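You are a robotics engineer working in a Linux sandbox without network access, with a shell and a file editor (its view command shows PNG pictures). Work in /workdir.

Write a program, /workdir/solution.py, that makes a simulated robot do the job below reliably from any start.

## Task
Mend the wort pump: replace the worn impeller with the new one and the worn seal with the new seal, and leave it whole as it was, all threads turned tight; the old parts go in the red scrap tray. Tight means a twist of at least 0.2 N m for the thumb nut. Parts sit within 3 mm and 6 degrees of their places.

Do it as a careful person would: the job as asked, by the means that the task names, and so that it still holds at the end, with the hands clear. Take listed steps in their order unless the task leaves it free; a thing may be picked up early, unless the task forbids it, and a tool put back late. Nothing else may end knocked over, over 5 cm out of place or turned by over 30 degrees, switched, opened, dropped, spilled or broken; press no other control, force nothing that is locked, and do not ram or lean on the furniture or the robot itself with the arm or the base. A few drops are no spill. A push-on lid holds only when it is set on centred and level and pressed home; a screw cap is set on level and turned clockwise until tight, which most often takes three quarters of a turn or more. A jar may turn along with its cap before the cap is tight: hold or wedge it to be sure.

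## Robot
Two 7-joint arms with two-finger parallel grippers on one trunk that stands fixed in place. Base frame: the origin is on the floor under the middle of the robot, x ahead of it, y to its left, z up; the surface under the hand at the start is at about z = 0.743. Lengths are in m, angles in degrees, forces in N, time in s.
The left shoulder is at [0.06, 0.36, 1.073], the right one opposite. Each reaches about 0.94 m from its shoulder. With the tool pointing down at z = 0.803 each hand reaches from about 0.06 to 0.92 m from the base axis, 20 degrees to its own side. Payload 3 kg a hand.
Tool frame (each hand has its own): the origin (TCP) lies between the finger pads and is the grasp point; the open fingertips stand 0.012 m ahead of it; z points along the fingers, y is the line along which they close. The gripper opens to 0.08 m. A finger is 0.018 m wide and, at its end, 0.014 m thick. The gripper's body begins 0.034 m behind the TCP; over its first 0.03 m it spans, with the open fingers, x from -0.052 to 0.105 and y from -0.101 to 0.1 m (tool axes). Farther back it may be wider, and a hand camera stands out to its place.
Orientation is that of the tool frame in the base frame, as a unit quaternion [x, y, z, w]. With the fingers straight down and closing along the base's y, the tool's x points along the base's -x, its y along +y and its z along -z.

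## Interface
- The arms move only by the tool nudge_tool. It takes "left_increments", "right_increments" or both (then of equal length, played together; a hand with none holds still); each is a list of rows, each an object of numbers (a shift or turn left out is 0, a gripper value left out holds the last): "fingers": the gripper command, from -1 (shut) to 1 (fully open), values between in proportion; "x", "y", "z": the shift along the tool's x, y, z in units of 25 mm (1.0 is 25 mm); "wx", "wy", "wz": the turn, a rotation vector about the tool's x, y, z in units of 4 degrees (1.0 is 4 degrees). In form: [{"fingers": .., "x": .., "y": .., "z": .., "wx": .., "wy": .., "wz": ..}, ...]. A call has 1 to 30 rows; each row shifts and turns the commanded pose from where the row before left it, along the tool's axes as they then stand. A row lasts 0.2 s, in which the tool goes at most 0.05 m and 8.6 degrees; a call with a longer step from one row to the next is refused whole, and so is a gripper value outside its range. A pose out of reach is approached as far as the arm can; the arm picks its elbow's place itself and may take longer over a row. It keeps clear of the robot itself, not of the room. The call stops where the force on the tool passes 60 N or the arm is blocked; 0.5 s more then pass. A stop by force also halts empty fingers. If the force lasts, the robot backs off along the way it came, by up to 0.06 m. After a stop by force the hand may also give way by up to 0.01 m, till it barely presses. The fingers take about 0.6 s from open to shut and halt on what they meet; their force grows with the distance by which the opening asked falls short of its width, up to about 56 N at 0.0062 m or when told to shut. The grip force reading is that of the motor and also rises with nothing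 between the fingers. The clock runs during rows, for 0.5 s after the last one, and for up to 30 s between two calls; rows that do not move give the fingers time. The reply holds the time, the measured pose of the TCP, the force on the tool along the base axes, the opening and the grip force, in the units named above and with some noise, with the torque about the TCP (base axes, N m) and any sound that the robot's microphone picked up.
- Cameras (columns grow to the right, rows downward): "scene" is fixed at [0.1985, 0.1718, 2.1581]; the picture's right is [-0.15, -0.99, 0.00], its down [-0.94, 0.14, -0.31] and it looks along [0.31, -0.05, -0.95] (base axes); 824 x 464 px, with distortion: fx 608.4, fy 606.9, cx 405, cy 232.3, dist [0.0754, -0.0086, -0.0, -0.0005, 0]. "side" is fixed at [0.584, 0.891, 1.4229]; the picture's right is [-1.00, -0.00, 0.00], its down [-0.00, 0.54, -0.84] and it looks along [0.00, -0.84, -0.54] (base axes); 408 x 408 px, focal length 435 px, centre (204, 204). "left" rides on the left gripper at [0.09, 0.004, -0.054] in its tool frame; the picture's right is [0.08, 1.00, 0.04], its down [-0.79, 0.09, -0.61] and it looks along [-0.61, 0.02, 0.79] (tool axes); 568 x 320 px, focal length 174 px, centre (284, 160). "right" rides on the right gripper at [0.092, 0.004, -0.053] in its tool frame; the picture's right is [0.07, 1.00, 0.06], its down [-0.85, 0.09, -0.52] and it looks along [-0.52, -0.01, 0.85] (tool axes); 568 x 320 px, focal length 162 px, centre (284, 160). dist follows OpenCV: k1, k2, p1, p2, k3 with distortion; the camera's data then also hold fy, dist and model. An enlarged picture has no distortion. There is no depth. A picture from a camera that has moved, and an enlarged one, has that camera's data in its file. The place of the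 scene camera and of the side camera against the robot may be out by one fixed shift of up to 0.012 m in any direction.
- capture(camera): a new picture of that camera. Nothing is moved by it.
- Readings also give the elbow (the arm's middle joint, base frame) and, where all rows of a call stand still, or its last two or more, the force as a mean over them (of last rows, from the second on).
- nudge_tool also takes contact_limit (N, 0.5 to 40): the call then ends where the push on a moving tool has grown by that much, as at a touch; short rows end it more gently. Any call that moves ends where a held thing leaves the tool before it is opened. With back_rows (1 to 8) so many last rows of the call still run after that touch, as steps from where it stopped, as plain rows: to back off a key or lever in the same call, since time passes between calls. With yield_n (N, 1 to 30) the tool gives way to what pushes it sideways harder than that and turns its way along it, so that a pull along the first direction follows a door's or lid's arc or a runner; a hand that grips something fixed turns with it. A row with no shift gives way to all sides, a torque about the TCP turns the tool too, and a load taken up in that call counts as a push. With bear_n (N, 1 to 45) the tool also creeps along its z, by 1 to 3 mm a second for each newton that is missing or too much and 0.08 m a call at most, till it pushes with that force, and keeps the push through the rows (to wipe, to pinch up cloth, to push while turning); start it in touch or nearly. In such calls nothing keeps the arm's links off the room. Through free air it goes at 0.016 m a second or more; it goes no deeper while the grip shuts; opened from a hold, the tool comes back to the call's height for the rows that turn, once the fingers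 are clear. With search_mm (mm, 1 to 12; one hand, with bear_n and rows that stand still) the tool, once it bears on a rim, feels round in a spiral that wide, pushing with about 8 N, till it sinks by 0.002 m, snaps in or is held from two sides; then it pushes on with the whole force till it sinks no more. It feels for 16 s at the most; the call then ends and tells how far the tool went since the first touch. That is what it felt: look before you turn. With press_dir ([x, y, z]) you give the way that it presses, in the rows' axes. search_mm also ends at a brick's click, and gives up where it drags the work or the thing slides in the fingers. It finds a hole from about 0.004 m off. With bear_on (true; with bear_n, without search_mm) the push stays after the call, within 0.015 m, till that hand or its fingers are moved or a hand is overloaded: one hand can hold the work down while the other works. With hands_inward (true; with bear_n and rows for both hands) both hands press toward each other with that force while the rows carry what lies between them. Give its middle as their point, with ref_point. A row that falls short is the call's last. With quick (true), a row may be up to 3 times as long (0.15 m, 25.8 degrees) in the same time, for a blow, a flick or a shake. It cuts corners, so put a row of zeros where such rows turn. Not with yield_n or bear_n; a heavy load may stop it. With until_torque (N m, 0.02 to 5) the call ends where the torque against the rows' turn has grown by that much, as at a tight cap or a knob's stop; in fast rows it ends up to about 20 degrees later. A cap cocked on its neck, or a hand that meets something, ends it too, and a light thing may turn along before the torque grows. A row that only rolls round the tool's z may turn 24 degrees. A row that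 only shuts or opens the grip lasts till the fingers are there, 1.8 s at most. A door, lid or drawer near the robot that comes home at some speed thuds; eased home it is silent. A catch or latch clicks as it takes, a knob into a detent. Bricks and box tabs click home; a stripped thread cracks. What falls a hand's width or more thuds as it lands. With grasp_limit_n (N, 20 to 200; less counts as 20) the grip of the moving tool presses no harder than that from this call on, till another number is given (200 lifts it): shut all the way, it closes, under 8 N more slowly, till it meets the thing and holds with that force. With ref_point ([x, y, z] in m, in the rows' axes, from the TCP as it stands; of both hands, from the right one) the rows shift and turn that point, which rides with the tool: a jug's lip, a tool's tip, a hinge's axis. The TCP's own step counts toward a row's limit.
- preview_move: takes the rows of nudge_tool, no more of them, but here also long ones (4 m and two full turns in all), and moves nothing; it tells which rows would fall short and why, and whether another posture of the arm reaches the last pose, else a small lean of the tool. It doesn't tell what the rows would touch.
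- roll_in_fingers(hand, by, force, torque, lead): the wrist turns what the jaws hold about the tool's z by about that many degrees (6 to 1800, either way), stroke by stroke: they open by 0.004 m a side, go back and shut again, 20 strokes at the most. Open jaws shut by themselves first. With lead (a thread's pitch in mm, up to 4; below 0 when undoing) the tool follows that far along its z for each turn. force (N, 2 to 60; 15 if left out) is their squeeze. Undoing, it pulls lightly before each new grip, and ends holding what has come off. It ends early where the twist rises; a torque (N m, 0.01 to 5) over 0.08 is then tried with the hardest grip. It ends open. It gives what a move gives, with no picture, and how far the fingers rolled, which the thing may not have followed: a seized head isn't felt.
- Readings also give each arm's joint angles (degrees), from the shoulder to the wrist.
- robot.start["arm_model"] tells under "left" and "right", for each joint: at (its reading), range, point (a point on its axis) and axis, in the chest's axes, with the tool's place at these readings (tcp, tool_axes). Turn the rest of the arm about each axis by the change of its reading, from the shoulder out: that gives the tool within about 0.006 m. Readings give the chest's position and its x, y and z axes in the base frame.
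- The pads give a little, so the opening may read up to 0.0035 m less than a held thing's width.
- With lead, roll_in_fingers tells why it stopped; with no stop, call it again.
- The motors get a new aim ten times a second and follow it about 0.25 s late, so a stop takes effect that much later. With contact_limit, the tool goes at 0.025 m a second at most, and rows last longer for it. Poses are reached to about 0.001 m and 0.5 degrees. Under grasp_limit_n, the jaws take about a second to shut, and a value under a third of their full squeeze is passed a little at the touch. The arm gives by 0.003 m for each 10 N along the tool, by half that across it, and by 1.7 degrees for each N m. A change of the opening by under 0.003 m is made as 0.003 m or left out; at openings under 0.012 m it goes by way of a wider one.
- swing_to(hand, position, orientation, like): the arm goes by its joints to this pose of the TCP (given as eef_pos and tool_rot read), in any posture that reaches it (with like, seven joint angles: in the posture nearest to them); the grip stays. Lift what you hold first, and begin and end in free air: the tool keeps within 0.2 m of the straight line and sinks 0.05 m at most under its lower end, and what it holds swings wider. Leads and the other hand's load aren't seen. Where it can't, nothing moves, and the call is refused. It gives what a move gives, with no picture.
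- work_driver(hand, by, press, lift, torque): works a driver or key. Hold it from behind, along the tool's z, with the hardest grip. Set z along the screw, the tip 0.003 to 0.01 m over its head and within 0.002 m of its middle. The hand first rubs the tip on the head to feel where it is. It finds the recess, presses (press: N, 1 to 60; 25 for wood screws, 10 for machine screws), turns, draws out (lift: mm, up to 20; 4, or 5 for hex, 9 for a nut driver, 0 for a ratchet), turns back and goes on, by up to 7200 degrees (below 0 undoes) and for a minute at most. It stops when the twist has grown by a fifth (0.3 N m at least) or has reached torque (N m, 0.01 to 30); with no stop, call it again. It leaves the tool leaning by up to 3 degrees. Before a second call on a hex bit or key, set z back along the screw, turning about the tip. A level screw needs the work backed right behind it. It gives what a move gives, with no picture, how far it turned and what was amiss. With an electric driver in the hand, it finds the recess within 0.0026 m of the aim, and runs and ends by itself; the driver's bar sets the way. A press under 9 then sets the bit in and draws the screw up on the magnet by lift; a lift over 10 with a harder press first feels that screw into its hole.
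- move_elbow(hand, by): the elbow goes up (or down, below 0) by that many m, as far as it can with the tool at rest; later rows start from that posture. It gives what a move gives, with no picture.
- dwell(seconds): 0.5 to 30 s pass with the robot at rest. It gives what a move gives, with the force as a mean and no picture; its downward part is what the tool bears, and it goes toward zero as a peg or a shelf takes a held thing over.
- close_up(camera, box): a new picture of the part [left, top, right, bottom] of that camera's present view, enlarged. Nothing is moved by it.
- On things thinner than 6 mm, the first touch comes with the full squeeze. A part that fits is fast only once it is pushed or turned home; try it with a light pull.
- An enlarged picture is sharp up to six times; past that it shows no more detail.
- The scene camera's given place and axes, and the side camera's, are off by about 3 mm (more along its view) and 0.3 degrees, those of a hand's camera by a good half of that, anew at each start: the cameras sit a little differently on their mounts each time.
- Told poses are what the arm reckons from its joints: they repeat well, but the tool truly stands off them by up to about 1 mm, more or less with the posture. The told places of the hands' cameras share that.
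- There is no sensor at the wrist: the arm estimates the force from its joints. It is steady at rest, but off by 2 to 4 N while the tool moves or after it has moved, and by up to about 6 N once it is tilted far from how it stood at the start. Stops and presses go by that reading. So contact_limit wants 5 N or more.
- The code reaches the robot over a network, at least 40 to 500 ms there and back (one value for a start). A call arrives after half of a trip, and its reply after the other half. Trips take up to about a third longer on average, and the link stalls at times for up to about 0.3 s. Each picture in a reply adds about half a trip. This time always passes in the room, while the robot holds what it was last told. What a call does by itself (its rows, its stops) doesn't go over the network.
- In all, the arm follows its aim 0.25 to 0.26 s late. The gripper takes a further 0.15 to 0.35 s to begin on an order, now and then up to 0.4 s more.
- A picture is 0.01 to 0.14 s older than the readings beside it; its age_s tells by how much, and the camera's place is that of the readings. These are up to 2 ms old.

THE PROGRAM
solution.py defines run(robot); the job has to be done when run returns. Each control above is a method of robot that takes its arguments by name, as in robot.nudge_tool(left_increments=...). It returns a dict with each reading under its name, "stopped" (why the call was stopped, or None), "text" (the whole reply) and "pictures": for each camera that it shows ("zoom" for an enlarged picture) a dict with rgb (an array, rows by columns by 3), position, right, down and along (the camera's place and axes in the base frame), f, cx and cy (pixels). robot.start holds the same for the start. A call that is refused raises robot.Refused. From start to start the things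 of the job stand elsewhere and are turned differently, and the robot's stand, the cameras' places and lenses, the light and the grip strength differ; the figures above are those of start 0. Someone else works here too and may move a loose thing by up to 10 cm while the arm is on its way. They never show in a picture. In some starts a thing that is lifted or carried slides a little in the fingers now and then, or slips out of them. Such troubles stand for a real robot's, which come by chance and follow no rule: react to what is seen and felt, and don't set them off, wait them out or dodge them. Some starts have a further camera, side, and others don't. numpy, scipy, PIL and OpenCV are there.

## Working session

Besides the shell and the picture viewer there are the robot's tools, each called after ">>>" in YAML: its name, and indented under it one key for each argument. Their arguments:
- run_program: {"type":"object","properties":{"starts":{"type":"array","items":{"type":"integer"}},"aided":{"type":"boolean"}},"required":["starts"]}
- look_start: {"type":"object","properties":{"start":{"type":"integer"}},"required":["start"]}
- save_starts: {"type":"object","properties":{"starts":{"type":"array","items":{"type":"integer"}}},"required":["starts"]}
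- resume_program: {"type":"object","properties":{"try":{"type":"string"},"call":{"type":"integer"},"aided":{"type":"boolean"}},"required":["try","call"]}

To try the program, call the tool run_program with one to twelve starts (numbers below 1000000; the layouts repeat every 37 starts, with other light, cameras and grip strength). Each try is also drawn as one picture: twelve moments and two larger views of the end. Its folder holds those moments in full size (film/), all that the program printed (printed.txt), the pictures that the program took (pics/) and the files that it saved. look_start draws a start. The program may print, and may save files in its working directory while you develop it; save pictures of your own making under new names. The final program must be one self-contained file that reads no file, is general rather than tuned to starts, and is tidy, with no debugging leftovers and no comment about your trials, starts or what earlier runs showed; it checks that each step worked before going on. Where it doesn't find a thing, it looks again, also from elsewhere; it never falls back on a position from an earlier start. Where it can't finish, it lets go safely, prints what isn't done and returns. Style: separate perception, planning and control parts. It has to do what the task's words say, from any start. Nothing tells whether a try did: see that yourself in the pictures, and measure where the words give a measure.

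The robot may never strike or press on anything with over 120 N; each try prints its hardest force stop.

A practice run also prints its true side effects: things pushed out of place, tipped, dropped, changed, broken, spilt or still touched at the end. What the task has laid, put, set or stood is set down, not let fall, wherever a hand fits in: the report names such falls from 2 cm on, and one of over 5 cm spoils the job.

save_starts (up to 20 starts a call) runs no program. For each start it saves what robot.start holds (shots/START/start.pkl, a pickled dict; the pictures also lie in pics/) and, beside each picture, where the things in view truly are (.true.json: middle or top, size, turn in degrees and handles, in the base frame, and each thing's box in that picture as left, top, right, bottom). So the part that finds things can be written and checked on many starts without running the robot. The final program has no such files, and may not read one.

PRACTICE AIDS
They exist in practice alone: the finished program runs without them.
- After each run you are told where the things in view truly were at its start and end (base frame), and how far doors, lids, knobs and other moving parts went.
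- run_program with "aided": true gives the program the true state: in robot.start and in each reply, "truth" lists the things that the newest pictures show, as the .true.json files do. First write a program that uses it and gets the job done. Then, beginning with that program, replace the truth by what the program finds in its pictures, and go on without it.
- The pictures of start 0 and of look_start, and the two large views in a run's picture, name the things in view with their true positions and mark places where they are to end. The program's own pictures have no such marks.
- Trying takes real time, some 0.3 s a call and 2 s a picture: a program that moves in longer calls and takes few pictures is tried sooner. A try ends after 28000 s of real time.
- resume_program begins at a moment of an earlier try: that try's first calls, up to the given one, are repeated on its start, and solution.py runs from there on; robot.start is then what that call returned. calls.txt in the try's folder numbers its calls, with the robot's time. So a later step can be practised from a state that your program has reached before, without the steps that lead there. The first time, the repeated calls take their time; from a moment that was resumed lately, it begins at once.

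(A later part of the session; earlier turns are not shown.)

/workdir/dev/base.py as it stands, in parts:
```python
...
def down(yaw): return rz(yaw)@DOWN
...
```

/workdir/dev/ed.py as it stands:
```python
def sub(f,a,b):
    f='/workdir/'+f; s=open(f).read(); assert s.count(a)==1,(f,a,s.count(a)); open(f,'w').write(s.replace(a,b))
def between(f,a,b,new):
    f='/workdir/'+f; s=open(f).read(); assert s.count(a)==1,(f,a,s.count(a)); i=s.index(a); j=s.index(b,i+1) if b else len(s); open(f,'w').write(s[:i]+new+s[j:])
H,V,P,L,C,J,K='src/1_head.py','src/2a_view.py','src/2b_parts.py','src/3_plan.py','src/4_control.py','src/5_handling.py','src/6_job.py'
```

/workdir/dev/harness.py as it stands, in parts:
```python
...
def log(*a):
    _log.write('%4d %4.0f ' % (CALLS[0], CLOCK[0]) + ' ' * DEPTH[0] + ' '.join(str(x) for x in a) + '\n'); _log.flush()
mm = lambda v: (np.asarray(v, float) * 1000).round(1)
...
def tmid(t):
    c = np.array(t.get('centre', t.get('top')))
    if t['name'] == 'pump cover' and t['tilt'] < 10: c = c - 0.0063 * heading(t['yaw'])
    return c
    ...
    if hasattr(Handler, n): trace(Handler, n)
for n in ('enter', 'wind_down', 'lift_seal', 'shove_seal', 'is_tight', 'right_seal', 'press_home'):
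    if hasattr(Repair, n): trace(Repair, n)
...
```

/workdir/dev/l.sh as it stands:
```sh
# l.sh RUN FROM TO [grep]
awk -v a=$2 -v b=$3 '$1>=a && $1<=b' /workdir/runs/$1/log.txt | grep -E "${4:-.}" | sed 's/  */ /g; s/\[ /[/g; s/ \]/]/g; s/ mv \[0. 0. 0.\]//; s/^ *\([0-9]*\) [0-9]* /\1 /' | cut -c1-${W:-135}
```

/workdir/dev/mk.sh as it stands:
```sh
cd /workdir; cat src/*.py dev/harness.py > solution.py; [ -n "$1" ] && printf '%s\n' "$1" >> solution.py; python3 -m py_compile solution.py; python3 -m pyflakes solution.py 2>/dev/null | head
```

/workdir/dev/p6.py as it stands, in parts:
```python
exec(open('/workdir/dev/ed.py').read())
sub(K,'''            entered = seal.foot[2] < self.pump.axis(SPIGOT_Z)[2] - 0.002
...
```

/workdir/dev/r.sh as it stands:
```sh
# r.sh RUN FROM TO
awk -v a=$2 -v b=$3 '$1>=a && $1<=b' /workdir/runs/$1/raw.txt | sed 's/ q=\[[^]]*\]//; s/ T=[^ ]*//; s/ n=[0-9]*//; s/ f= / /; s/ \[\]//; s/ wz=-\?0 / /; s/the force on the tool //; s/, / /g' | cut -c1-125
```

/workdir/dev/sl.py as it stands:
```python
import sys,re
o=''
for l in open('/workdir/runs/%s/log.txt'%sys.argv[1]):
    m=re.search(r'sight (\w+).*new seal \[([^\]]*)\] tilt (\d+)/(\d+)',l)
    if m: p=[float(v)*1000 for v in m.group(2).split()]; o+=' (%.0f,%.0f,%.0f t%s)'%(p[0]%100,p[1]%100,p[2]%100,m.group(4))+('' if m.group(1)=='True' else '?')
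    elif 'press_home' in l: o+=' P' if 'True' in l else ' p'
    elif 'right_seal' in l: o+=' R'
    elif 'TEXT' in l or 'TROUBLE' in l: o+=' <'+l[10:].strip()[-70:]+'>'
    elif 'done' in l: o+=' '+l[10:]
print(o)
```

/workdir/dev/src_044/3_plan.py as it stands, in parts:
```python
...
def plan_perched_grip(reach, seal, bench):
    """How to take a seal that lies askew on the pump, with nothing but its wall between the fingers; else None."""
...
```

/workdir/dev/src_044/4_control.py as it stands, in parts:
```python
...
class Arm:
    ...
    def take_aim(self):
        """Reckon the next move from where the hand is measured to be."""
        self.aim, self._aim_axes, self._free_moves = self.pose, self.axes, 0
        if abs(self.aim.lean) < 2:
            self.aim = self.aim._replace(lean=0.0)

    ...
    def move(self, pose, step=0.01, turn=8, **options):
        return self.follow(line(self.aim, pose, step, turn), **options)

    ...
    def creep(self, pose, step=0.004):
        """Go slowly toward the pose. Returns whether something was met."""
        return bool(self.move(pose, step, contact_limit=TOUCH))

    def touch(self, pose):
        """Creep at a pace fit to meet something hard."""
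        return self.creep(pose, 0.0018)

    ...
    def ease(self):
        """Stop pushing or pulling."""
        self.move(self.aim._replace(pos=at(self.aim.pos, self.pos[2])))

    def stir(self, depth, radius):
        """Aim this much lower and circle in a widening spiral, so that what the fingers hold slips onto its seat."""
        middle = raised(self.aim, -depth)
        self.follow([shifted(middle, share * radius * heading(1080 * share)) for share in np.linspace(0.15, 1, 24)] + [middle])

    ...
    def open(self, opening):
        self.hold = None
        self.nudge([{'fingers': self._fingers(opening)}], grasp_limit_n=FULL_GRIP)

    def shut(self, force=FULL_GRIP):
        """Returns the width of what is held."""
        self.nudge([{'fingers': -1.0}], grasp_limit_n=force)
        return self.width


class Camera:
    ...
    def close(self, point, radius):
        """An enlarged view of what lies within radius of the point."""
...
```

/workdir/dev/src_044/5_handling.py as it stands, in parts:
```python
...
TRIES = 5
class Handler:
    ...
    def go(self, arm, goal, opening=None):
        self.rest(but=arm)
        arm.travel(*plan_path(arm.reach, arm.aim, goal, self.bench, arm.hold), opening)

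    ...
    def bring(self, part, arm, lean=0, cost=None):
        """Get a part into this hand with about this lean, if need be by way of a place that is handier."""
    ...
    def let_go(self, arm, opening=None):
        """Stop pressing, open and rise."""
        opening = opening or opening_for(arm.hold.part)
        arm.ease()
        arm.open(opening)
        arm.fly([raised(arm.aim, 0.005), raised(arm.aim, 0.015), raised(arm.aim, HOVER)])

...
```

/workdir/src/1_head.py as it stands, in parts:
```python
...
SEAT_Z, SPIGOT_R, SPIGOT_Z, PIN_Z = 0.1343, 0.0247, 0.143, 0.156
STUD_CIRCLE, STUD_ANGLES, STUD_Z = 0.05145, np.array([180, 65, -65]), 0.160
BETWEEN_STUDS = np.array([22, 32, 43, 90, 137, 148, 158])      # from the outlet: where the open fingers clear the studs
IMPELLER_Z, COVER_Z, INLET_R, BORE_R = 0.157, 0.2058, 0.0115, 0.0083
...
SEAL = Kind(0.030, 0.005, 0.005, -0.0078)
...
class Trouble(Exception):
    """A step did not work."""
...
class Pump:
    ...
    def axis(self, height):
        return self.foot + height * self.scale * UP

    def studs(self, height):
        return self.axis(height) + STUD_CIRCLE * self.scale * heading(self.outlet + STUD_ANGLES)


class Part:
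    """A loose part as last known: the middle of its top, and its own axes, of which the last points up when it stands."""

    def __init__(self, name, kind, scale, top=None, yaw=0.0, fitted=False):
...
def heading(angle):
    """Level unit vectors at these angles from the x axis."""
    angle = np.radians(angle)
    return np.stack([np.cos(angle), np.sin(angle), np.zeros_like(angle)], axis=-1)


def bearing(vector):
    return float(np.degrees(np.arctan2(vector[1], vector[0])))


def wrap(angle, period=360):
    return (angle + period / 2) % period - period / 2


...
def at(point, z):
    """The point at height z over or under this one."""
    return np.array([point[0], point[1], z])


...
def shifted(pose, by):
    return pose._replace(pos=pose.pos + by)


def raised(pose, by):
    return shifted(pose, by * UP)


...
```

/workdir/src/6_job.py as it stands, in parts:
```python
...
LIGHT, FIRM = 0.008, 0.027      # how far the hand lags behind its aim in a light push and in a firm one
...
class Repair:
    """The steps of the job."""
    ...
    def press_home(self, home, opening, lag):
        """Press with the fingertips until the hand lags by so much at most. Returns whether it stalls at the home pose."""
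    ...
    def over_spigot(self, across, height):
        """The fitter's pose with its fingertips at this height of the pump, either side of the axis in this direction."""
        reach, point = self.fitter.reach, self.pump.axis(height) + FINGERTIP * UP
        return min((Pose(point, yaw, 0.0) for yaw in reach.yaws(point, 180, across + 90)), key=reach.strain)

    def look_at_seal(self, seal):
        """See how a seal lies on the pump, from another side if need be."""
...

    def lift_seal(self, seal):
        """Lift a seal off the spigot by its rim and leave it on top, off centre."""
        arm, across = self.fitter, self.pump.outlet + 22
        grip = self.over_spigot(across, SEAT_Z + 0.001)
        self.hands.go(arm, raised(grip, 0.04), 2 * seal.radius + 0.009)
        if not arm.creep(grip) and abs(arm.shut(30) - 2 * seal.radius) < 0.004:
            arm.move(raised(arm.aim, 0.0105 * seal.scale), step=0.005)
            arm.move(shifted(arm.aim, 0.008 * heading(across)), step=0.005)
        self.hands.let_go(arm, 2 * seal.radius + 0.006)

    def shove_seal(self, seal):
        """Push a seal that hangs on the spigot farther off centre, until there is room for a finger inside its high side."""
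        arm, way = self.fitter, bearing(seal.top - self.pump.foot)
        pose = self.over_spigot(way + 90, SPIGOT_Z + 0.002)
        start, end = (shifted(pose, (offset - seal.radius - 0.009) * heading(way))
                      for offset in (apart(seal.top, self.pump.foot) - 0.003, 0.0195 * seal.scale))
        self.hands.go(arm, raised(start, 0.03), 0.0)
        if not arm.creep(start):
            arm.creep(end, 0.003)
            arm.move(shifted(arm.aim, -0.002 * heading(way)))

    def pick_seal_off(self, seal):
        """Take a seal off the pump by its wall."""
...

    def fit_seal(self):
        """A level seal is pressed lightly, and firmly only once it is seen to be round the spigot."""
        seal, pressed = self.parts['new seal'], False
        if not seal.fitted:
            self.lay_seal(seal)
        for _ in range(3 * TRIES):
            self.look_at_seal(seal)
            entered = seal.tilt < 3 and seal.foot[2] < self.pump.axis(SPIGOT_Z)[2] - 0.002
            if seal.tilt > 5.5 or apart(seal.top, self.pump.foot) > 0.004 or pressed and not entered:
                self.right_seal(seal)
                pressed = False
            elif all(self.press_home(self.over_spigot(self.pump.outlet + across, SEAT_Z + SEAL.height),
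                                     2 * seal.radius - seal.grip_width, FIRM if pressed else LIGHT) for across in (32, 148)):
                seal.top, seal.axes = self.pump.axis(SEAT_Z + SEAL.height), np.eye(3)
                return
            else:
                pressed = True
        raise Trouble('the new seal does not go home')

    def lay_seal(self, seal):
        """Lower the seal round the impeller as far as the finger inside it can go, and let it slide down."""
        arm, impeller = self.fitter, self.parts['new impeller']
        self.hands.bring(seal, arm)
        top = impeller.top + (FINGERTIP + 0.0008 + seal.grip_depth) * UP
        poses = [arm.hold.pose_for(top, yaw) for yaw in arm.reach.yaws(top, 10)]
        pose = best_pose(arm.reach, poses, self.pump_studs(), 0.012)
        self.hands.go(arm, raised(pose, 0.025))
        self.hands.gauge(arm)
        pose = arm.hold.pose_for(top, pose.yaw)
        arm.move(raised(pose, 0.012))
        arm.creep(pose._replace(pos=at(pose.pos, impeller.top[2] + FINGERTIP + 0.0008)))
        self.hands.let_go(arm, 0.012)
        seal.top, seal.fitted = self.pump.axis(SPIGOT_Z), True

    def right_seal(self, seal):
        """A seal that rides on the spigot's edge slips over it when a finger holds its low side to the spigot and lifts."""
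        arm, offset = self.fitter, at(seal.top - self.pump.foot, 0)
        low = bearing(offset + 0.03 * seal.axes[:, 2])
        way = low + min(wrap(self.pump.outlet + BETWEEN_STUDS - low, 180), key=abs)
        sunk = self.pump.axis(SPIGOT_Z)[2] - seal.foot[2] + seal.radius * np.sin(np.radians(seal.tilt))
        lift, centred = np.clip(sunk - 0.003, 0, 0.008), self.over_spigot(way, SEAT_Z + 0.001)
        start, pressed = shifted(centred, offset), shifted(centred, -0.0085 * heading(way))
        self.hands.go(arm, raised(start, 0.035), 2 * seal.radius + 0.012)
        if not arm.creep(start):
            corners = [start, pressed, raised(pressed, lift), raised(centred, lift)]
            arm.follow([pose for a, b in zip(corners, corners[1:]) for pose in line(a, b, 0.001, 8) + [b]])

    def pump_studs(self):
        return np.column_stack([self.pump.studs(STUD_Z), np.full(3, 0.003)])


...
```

```bash
cd /workdir && cat > dev/p7.py <<'EOF'
exec(open('/workdir/dev/ed.py').read())
between(K,'    def fit_seal(self):','    def lay_seal','''    def fit_seal(self):
        seal, pressed = self.parts['new seal'], False
        if not seal.fitted:
            self.hands.bring(seal, self.fitter)
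            self.lay_seal(seal)
        for _ in range(2 * TRIES):
            self.look_at_seal(seal)
            sunk = self.pump.axis(SPIGOT_Z)[2] - seal.foot[2]
            dip = seal.radius * np.sin(np.radians(seal.tilt))
            low = bearing(seal.top - self.pump.foot + 0.03 * seal.axes[:, 2])
            way = low + min(wrap(self.pump.outlet + BETWEEN_STUDS - low, 180), key=abs)
            if plan_perched_grip(self.fitter.reach, seal, self.bench):
                self.pick_seal_off(seal)
                self.lay_seal(seal)
            elif seal.tilt > 5 and sunk + dip > 0.0035:
                self.right_seal(seal, way, min(sunk + dip - 0.003, 0.008))
            elif self.press_seal(seal, way, FIRM if pressed and sunk - dip > 0.001 else LIGHT):
                seal.top, seal.axes = self.pump.axis(SEAT_Z + SEAL.height), np.eye(3)
                return
            else:
                pressed = True
        raise Trouble('the new seal does not go home')

    def press_seal(self, seal, way, lag):
        """Press the seal level, rub it round until it slips over the spigot and press it home. Returns whether it is."""
        arm, opening = self.fitter, 2 * seal.radius - seal.grip_width
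        entered = self.over_spigot(way, SPIGOT_Z + SEAL.height - 0.001)
        entered = shifted(entered, at(seal.top - self.pump.foot, 0) / 2)
        self.hands.go(arm, raised(entered, 0.025), opening)
        arm.touch(raised(entered, -0.002))
        if arm.pos[2] > entered.pos[2]:
            arm.ease()
            arm.stir(0.004, 0.003)
        return all(self.press_home(self.over_spigot(self.pump.outlet + across, SEAT_Z + SEAL.height), opening, lag)
                   for across in (32, 148))

''')
sub(K,'''        self.hands.bring(seal, arm)
        top = imp''','''        top = imp''')
between(K,'    def right_seal','        self.hands.go(arm, raised(start, 0.035)','''    def right_seal(self, seal, way, lift):
        """A seal that rides on the spigot's edge slips over it when a finger holds its low side to the spigot and lifts."""
        arm, centred = self.fitter, self.over_spigot(way, SEAT_Z + 0.001)
        start, pressed = shifted(centred, at(seal.top - self.pump.foot, 0)), shifted(centred, -0.0085 * heading(way))
''')
EOF
python3 dev/p7.py
cat > dev/x1.py <<'EOF'
RESUME=('040_start23',371,'fit the new seal'); UNTIL='fit the new seal'
_fs=Repair.fit_seal
def x(self):
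    arm,seal=self.fitter,self.parts['new seal']; arm.take_aim(); foot=self.pump.foot.copy()
    def tr(tag):
        self.hands.cameras[arm.side].close(self.pump.axis(SPIGOT_Z),0.045); t=TRUTH['new seal'][0]
        log(tag, mm(tmid(t)-self.pump.axis(SEAT_Z+0.0025)), t['tilt'])
    for i,(err,up,off) in enumerate((((1.2,-1,0),11,2),((1.2,0,0),15,2),((0,-1.5,0),15,2.5),((-1,1.2,0),9,2),((0,0,0),9,2.3),((0,0,0),25,4),((0,0,0),25,5),((0,0,0),25,6),((0,0,0),25,8),((0,0,0),0,0))):
        self.pump.foot=foot+np.array(err)/1000; seal.top=self.pump.axis(SPIGOT_Z); seal.fitted=True
        try: _fs(self)
        except Trouble as t: log('TROUBLE',t)
        self.pump.foot=foot; tr('done')
        if not up: break
        low=self.over_spigot(self.pump.outlet+90,SEAT_Z); self.hands.go(arm,raised(low,0.03),2*seal.radius+0.008); arm.creep(low); arm.shut(20); arm.move(raised(low,up/1000),step=0.005)
        arm.move(shifted(arm.aim,off/1000*heading(i*70.0))); arm.open(2*seal.radius+0.008); tr('reset')
Repair.fit_seal=x
EOF
sh dev/mk.sh "$(cat dev/x1.py)"
```

```text
(no output)
```

>>> resume_program:
  try: "040_start23"
  call: 389
  aided: true

```text
start 23: the program ran to its end; ended at 2110 s after 615 calls; force stops 0; side effects: the hand isn't clear of pump impeller; picture: runs/049_start23/film.png
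truly, at the start (base frame, m): new impeller middle [0.706, 0.177, 0.77], turned 100.0 degrees; new seal middle [0.694, 0.303, 0.767], turned -31.0 degrees; pump cover middle [0.72, 0.054, 0.908], turned -92.0 degrees; thumb nut middle [0.762, 0.038, 0.904], turned -92.0 degrees; thumb nut middle [0.722, 0.107, 0.905], turned -60.0 degrees; thumb nut middle [0.677, 0.041, 0.905], turned 74.0 degrees; scrap tray top [0.699, -0.213, 0.753], turned -82.0 degrees; red scrap tray middle [0.699, -0.213, 0.764], turned -82.0 degrees; seal rest middle [0.694, 0.304, 0.757], turned -115.0 degrees
truly, at the end (base frame, m): new impeller middle [0.72, 0.059, 0.874], turned 146.0 degrees; new seal middle [0.721, 0.059, 0.875], turned -120.0 degrees; pump cover middle [0.485, 0.3, 0.78], turned -91.0 degrees; thumb nut middle [0.575, -0.069, 0.769], turned 88.0 degrees; thumb nut middle [0.531, 0.02, 0.769], turned -164.0 degrees; thumb nut middle [0.56, 0.169, 0.769], turned 58.0 degrees; worn impeller middle [0.71, -0.219, 0.773], turned -141.0 degrees; worn seal middle [0.655, -0.22, 0.756], turned -93.0 degrees; scrap tray top [0.699, -0.213, 0.753], turned -82.0 degrees; seal rest middle [0.694, 0.304, 0.757], turned -115.0 degrees; leaflet middle [1.013, -0.042, 0.89], turned -103.0 degrees; red scrap tray middle [0.699, -0.213, 0.764], turned -82.0 degrees
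The pump is mended.
```

```bash
cd /workdir && python3 dev/sl.py 049_start23
```

```text
 (23,60,83 t3) p (22,59,83 t1) p (22,59,83 t1) p (23,58,84 t0) p (23,58,83 t0) p (23,58,83 t0) p (23,58,83 t0) p (22,58,83 t0) p (22,57,83 t0) p (21,58,83 t0) p <TROUBLE the new seal does not go home> done [ 1.5 -1.4  7.5] 0
 (21,58,82 t10) R (20,60,81 t6) R (20,59,80 t4) P P done [ 0.5 -0.4 -0.5] 0
 (22,61,83 t2) p (22,60,83 t1) p (22,60,84 t1) p (23,59,83 t1) p (22,59,83 t2) p (22,58,84 t1) p (23,58,84 t0) p (23,58,84 t0) p (23,58,83 t1) p (23,58,84 t0) p <TROUBLE the new seal does not go home> done [ 2.5 -1.4  7.5] 0
 (20,60,84 t14) R (21,59,81 t6) R (21,58,78 t4) P P done [-0.5 -0.4 -0.5] 0
 (20,60,82 t15) R (21,59,79 t6) P P done [-0.5 -0.4 -0.5] 0
 (21,59,82 t0) P P done [ 0.5 -0.4 -0.5] 0
 (24,59,88 t25) (21,58,82 t8) R (20,59,81 t4) P P done [ 0.5 -0.4 -0.5] 0
 (22,60,85 t10) p (21,60,82 t3) p (22,60,83 t2) p (21,60,81 t8) R (20,59,80 t4) P P done [ 0.5 -0.4 -0.5] 0
 (20,58,94 t3) p (20,59,80 t9) R (20,59,79 t1) P P done [-0.5 -0.4 -0.5] 0
 (26,60,91 t19) (19,60,82 t6) R (20,59,81 t5) P P done [ 0.5 -0.4 -0.5] 0
```

```bash
cd /workdir && cat > dev/p8.py <<'EOF'
exec(open('/workdir/dev/ed.py').read())
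between(K,'    def fit_seal(self):','    def lay_seal','''    def fit_seal(self):
        """Lay the seal on the pump, then coax it over the spigot according to how it is seen to lie."""
        seal, pressed = self.parts['new seal'], False
        if not seal.fitted:
            self.hands.bring(seal, self.fitter)
            self.lay_seal(seal)
        for _ in range(2 * TRIES):
            self.look_at_seal(seal)
            sunk = self.pump.axis(SPIGOT_Z)[2] - seal.foot[2]
            dip = seal.radius * np.sin(np.radians(seal.tilt))
            low = self.pump.between_studs(bearing(seal.top - self.pump.foot + seal.radius * seal.axes[:, 2]))
            if plan_perched_grip(self.fitter.reach, seal, self.bench):
                self.pick_seal_off(seal)
                self.lay_seal(seal)
            elif seal.tilt > 5 and sunk + dip > 0.0035:
                self.right_seal(seal, low, min(sunk + dip - 0.003, 0.008))
            elif self.press_seal(seal, low, FIRM if pressed and sunk - dip > 0.001 else LIGHT):
                seal.top, seal.axes = self.pump.axis(SEAT_Z + SEAL.height), np.eye(3)
                return
            else:
                self.centre_seal(seal, low)
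                pressed = True
        raise Trouble('the new seal does not go home')

''')
sub(K,'''    def pump_studs''','''    def centre_seal(self, seal, way):
        """Take a seal that lies on top of the spigot by its rim and rub it round until it slips down."""
        if self.grip_rim(seal, way, SPIGOT_Z - 0.004):
            self.fitter.stir(0.003, 0.0025)
        self.hands.let_go(self.fitter, 2 * seal.radius + 0.008)

    def press_seal(self, seal, way, lag):
        """Press on the seal's wall in two directions. Returns whether it is home in both."""
        return all(self.press_home(self.over_spigot(across, SEAT_Z + SEAL.height), 2 * seal.radius - seal.grip_width, lag)
                   for across in (way, self.pump.between_studs(way + 90)))

    def pump_studs''')
between(K,'    def lift_seal(self','    def shove_seal','''    def grip_rim(self, seal, way, height):
        """Shut the fingers lightly on either side of the spigot. Returns whether the seal is between them."""
        arm, grip = self.fitter, self.over_spigot(way, height)
        self.hands.go(arm, raised(grip, 0.04), 2 * seal.radius + 0.01)
        return not arm.creep(grip) and abs(arm.shut(25) - 2 * seal.radius) < 0.004

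    def lift_seal(self, seal):
        """Lift a seal off the spigot by its rim and leave it on top, off centre."""
        arm, way = self.fitter, self.pump.outlet + BETWEEN_STUDS[0]
        if self.grip_rim(seal, way, SEAT_Z + 0.001):
            arm.move(raised(arm.aim, 0.0105 * seal.scale), step=0.005)
            arm.move(shifted(arm.aim, 0.008 * heading(way)), step=0.005)
        self.hands.let_go(arm, 2 * seal.radius + 0.006)

''')
sub(H,'''heading(self.outlet + STUD_ANGLES)
''','''heading(self.outlet + STUD_ANGLES)

    def between_studs(self, angle):
        """The nearest direction to this one in which fingers on either side of the axis clear the studs."""
        return angle + min(wrap(self.outlet + BETWEEN_STUDS - angle, 180), key=abs)
''')
sub(H,"158])      # from the outlet: where the open fingers clear the studs","158])")
EOF
python3 dev/p8.py; sed -i "s/'right_seal', 'press_home'/'right_seal', 'centre_seal', 'press_home'/" dev/harness.py; sed -i "s/    elif 'right_seal' in l: o+=' R'/    elif 'right_seal' in l: o+=' R'\n    elif 'centre_seal' in l: o+=' C'/" dev/sl.py
sh dev/mk.sh "$(cat dev/x1.py)"
```

```text
(no output)
```

>>> resume_program:
  try: "040_start23"
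  call: 389
  aided: true

```text
start 23: the program ran to its end; ended at 1339 s after 297 calls; force stops 0; side effects: the hand isn't clear of pump impeller; picture: runs/050_start23/film.png
truly, at the start (base frame, m): new impeller middle [0.706, 0.177, 0.77], turned 100.0 degrees; new seal middle [0.694, 0.303, 0.767], turned -31.0 degrees; pump cover middle [0.72, 0.054, 0.908], turned -92.0 degrees; thumb nut middle [0.762, 0.038, 0.904], turned -92.0 degrees; thumb nut middle [0.722, 0.107, 0.905], turned -60.0 degrees; thumb nut middle [0.677, 0.041, 0.905], turned 74.0 degrees; scrap tray top [0.699, -0.213, 0.753], turned -82.0 degrees; red scrap tray middle [0.699, -0.213, 0.764], turned -82.0 degrees; seal rest middle [0.694, 0.304, 0.757], turned -115.0 degrees
truly, at the end (base frame, m): new impeller middle [0.721, 0.059, 0.874], turned 151.0 degrees; new seal middle [0.72, 0.059, 0.875], turned -45.0 degrees; pump cover middle [0.485, 0.3, 0.78], turned -91.0 degrees; thumb nut middle [0.575, -0.069, 0.769], turned 88.0 degrees; thumb nut middle [0.531, 0.02, 0.769], turned -164.0 degrees; thumb nut middle [0.56, 0.169, 0.769], turned 58.0 degrees; worn impeller middle [0.71, -0.219, 0.773], turned -141.0 degrees; worn seal middle [0.655, -0.22, 0.756], turned -93.0 degrees; scrap tray top [0.699, -0.213, 0.753], turned -82.0 degrees; seal rest middle [0.694, 0.304, 0.757], turned -115.0 degrees; leaflet middle [1.013, -0.042, 0.89], turned -103.0 degrees; red scrap tray middle [0.699, -0.213, 0.764], turned -82.0 degrees
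The pump is mended.
```

```bash
cd /workdir && python3 dev/sl.py 050_start23
```

```text
 (23,60,83 t3) P p C (22,61,81 t13) R (21,59,80 t9) R (21,58,79 t5) P P done [-0.5 -0.4 -0.5] 0
 (22,59,81 t13) R (20,59,79 t2) P P done [-0.5 -0.4 -0.5] 0
 (21,60,82 t14) R (20,59,77 t2) P P done [ 0.5 -0.4 -0.5] 0
 (19,61,81 t10) R (21,59,80 t4) P P done [-0.5 -0.4 -0.5] 0
 (20,59,83 t0) P P done [-0.5 -0.4 -0.5] 0
 (20,59,82 t0) P P done [ 0.5 -0.4 -0.5] 0
 (20,59,81 t6) R (20,59,81 t3) P P done [ 0.5 -0.4 -0.5] 0
 (21,59,83 t11) R (20,59,81 t5) P P done [ 0.5 -0.4 -0.5] 0
 (21,61,92 t9) P P done [ 0.5 -0.4 -0.5] 0
 (20,59,81 t8) R (20,59,80 t2) P P done [-0.5 -0.4 -0.5] 0
```

```bash
cd /workdir && for r in 032 033 034 039 040; do echo "== $r"; grep -h "MOVED\|SLID\|TROUBLE" runs/${r}_start7/log.txt | cut -c1-150 | head -8; grep -h -B3 "left the tool\|tool; the comm" runs/${r}_start7/raw.txt | cut -c1-150 | head -8; done; grep -l "slipped\|SLID\|MOVED" runs/0[34]*/log.txt | tr '\n' ' '
```

```text
== 032
== 033
  56  112 TROUBLE the left hand was stopped on its way: stopped in row 2 (left hand): the force on the tool passed its limit at 72 N (the readings are
== 034
 226  427 TROUBLE no hand can get at the worn impeller
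== 039
 233  425 !SLID thumb nut [ 2.   0.1 19.2] [ 0.9 -7.4 32.5] tilt 0 0
 233  425 TROUBLE the nut 3 slipped out of the fingers
228 l n=1 dz=-4.9 wz=0 f= [] p=[0.6292, 0.291, 0.9864] F=[-0.2, 0.1, -3.0] T=0.02 w=0.0263 q=[ 42  12 -36  91] 
230 l n=6 dz=140.0 wz=0 f= [] p=[0.4863, 0.2301, 0.8466] F=[0.3, 1.0, -1.4] T=0.02 w=0.0263 q=[16  9  1 92] 
232 l n=4 dz=30.4 wz=0 f= [] p=[0.4849, 0.23, 0.8154] F=[-0.7, 0.3, 0.4] T=0.18 w=0.0263 q=[16 14  1 92] 
233 l n=5 dz=18.0 wz=0 f= [7] p=[0.4851, 0.2297, 0.8005] F=[0.1, 0.5, 1.6] T=-0.07 w=0.0 q=[16 16  1 93]  the held thing left the tool; the commanded 
== 040
  86  159 !SLID thumb nut [ 1.6 -0.3 17.2] [ 1.4 -0.1 21.5] tilt 1 1
 293  540  !MOVED worn seal [0.671 0.324 0.887] -> [0.682 0.309 0.893] -75.0 -77.0 20
 301  556 !SLID worn seal [  0.4 -29.   11.8] [ -0.4 -28.2  12.1] tilt 15 8
 305  565  !SLID worn seal [ -0.4 -28.2  12.1] [  0.7 -27.8  11.4] tilt 8 14
 309  572 !SLID worn seal [  0.7 -27.8  11.4] [  0.8 -27.   10.9] tilt 14 6
 314  581 !SLID worn seal [  0.8 -27.   10.9] [  0.6 -26.5   8.8] tilt 6 2
 328  607 !SLID new impeller [-2.2  1.2 19.7] [-1.3 -1.7 19.8] tilt 0 0
 409  742 TROUBLE the cover could not be gripped
378 l n=6 dz=-218.0 wz=0 f=0.040 [] p=[0.6703, 0.3254, 1.1118] F=[0.9, 1.8, -1.1] T=0.03 w=0.0455 q=[ -4  10   8 -70] 
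380 l n=10 dz=254.5 wz=-0 f= [] p=[0.4717, 0.1078, 0.8676] F=[0.3, 1.5, 20.2] T=0.16 w=0.0451 q=[ 29  10   2 -43] 
382 l n=4 dz=34.0 wz=0 f= [] p=[0.4696, 0.1104, 0.835] F=[1.0, 0.2, 2.3] T=0.17 w=0.0403 q=[ 29  15   2 -43] 
383 l n=9 dz=35.0 wz=0 f= [7] p=[0.4677, 0.1115, 0.8249] F=[0.1, 1.7, -0.2] T=0.1 w=0.04 q=[ 29  16   2 -43]  the held thing left the tool; the comman
--
585 l n=3 dz=25.9 wz=-0 f= [] p=[0.5904, 0.5158, 0.8203] F=[-0.9, 0.1, 0.6] T=0.17 w=0.0451 q=[-29  26  12 -39] 
586 l n=9 dz=35.0 wz=0 f= [7] p=[0.5903, 0.5163, 0.7857] F=[0.2, 0.7, 1.1] T=0.13 w=0.0451 q=[-27  30  10 -38] 
587 l n=1 dz=0.0 wz=0 f=-1.0 [200] p=[0.5902, 0.5158, 0.7857] F=[-0.5, -0.7, 0.4] T=0.1 w=0.0263 q=[-27  30  10 -38] 
runs/033_start1/log.txt runs/033_start2/log.txt runs/033_start3/log.txt runs/039_start0/log.txt runs/039_start1/log.txt runs/039_start7/log.txt runs/040_start1/log.txt runs/040_start14/log.txt runs/040_start16/log.txt runs/040_start22/log.txt runs/040_start23/log.txt runs/040_start7/log.txt runs/049_start23/log.txt grep: runs/032_start7/raw.txt: No such file or directory
```

```bash
cd /workdir && sh dev/l.sh 040_start7 78 90 | cut -c1-150; sh dev/r.sh 040_start7 80 90| cut -c1-130; echo; tail -22 runs/040_start7/log.txt | cut -c1-170; tail -8 runs/040_start7/raw.txt | cut -c1-170
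```

```text
83 gauge l y100 l0 w26.3 nut 1 [0.656 0.376 0.961] tilt 0/1 ERR [-0.5 1.5 -1.9] sup 1.00
86 !SLID thumb nut [1.6 -0.3 17.2] [1.4 -0.1 21.5] tilt 1 1
87 gauge l y100 l0 w26.3 nut 1 [0.487 0.411 0.821] tilt 1/0 ERR [-0.2 1.7 -2.6] mv [0.1 0.5 -6.] sup 1.00
80 l dz=-4.0 p=[0.6572 0.3768 0.9473] F=[0.3 0.9 -1.1] w=0.0263 
81 l dz=-8.0 p=[0.6563 0.377 0.9551] F=[0.9 -0.5 -3.4] w=0.0263 
82 l dz=-25.0 p=[0.6565 0.3765 0.9802] F=[-0.4 0.6 -1.3] w=0.0263 
84 l dz=-160.2 p=[0.6571 0.376 1.1409] F=[0.1 -0.1 -2.8] w=0.0263 
86 l dz=295.6 p=[0.4865 0.4103 0.8465] F=[0.1 1.5 0.0] w=0.0263 
88 l dz=24.3 p=[0.4854 0.4092 0.8213] F=[-0.1 1.5 -0.2] w=0.0263 
89 l dz=18.0 [7] p=[0.4851 0.4095 0.8039] F=[-0.4 -0.8 0.2] w=0.0263 
90 l dz=27.0 [7] p=[0.4855 0.4091 0.7893] F=[0.3 0.4 -0.3] w=0.0263 : changed by as much as was asked; the 

 542  928 enter  l y100 l0 w26.3 nut 1 [0.657 0.377 0.924] tilt 0/0 ERR [-0.4  2.1 -2.4]  
 580 1008 wind_down False  nut 1 [0.657 0.376 0.92 ] tilt 0/0 ERR [-0.2  1.5 -0.8]  
 580 1008 ===== put nut 2 on
 584 1017 sight True l y-30 l0 w45.1 nut 2 [0.591 0.515 0.767] tilt 0/0 ERR [-1.4  1.  -0.9] mv [ 0.  -0.1  0. ] sup 0.99
 588 1023  gauge  l y-30 l0 w26.3 nut 2 [0.591 0.515 0.767] tilt 0/0 ERR [-1.2  1.4 -0.9] mv [0. 0. 0.] sup 1.00
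 588 1023 grasp True l y-30 l0 w26.3 nut 2 [0.591 0.515 0.767] tilt 0/0 ERR [-1.2  1.4 -0.9]  
 589 1026 !MOVED thumb nut [0.592 0.514 0.768] -> [0.61  0.543 0.759] 45.0 -4.0 82
 589 1026 TEXT heard: thud
 589 1026 TROUBLE the nut 2 slipped out of the fingers
 596 1034 search   nut 2 [0.613 0.546 0.767] tilt 0/77 ERR [4.9 5.6 8.1]  sup 0.52
 596 1034 ===== put nut 2 on
 600 1042 sight False l y-30 l0 w45.1 nut 2 [0.613 0.546 0.767] tilt 0/77 ERR [4.9 5.6 8.1] mv [0. 0. 0.] sup 0.25
 604 1047 search   nut 2 [0.613 0.546 0.767] tilt 0/77 ERR [4.8 5.6 8.1]  sup 0.52
 608 1053 sight False l y-30 l0 w45.1 nut 2 [0.613 0.546 0.767] tilt 0/77 ERR [4.8 5.6 8.1] mv [0. 0. 0.] sup 0.27
 612 1059 search   nut 2 [0.679 0.403 0.767] tilt 0/77 ERR [  70.5 -136.9    8.1]  sup 0.50
 612 1059 TROUBLE no hand can get at the nut 2
 612 1059 ===== put nut 2 on
 612 1059 TROUBLE no hand can get at the nut 2
 612 1059 ===== put nut 2 on
 612 1059 TROUBLE no hand can get at the nut 2
 612 1059 ===== put nut 2 on
 612 1059 TROUBLE no hand can get at the nut 2
597 l n=1 dz=0.0 wz=0 f=0.117 [] p=[0.2801, 0.601, 1.1238] F=[0.1, 1.5, 0.5] T=-0.02 w=0.0451 q=[-46 -42  -1 -47] 
599 l n=8 dz=193.3 wz=0 f= [] p=[0.6134, 0.5465, 0.8464] F=[-2.2, 1.3, -0.1] T=-0.06 w=0.0451 q=[-18  26   0 -49] 
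601 l n=5 dz=-192.8 wz=0 f= [] p=[0.6123, 0.5471, 1.0392] F=[0.0, -0.4, -1.0] T=0.16 w=0.0451 q=[-18   8   0 -49] 
603 l n=2 dz=0.3 wz=-0 f= [] p=[0.2803, 0.5996, 1.1233] F=[0.9, 0.5, -1.4] T=-0.03 w=0.0451 q=[-48 -43   0 -48] 
605 l n=1 dz=0.0 wz=0 f=0.117 [] p=[0.2802, 0.601, 1.1234] F=[1.6, 0.3, -0.7] T=-0.05 w=0.0451 q=[-48 -43   0 -47] 
607 l n=8 dz=193.2 wz=-0 f= [] p=[0.6134, 0.5455, 0.8461] F=[-0.5, 1.3, -0.1] T=-0.01 w=0.0451 q=[-18  26   0 -49] 
609 l n=5 dz=-193.1 wz=0 f= [] p=[0.6123, 0.5448, 1.0393] F=[0.1, 1.6, -1.4] T=-0.12 w=0.0451 q=[-18   7   0 -48] 
611 l n=2 dz=0.6 wz=0 f= [] p=[0.2806, 0.6003, 1.1224] F=[-1.3, 1.3, -0.4] T=-0.02 w=0.0451 q=[-48 -43   0 -48] 
```

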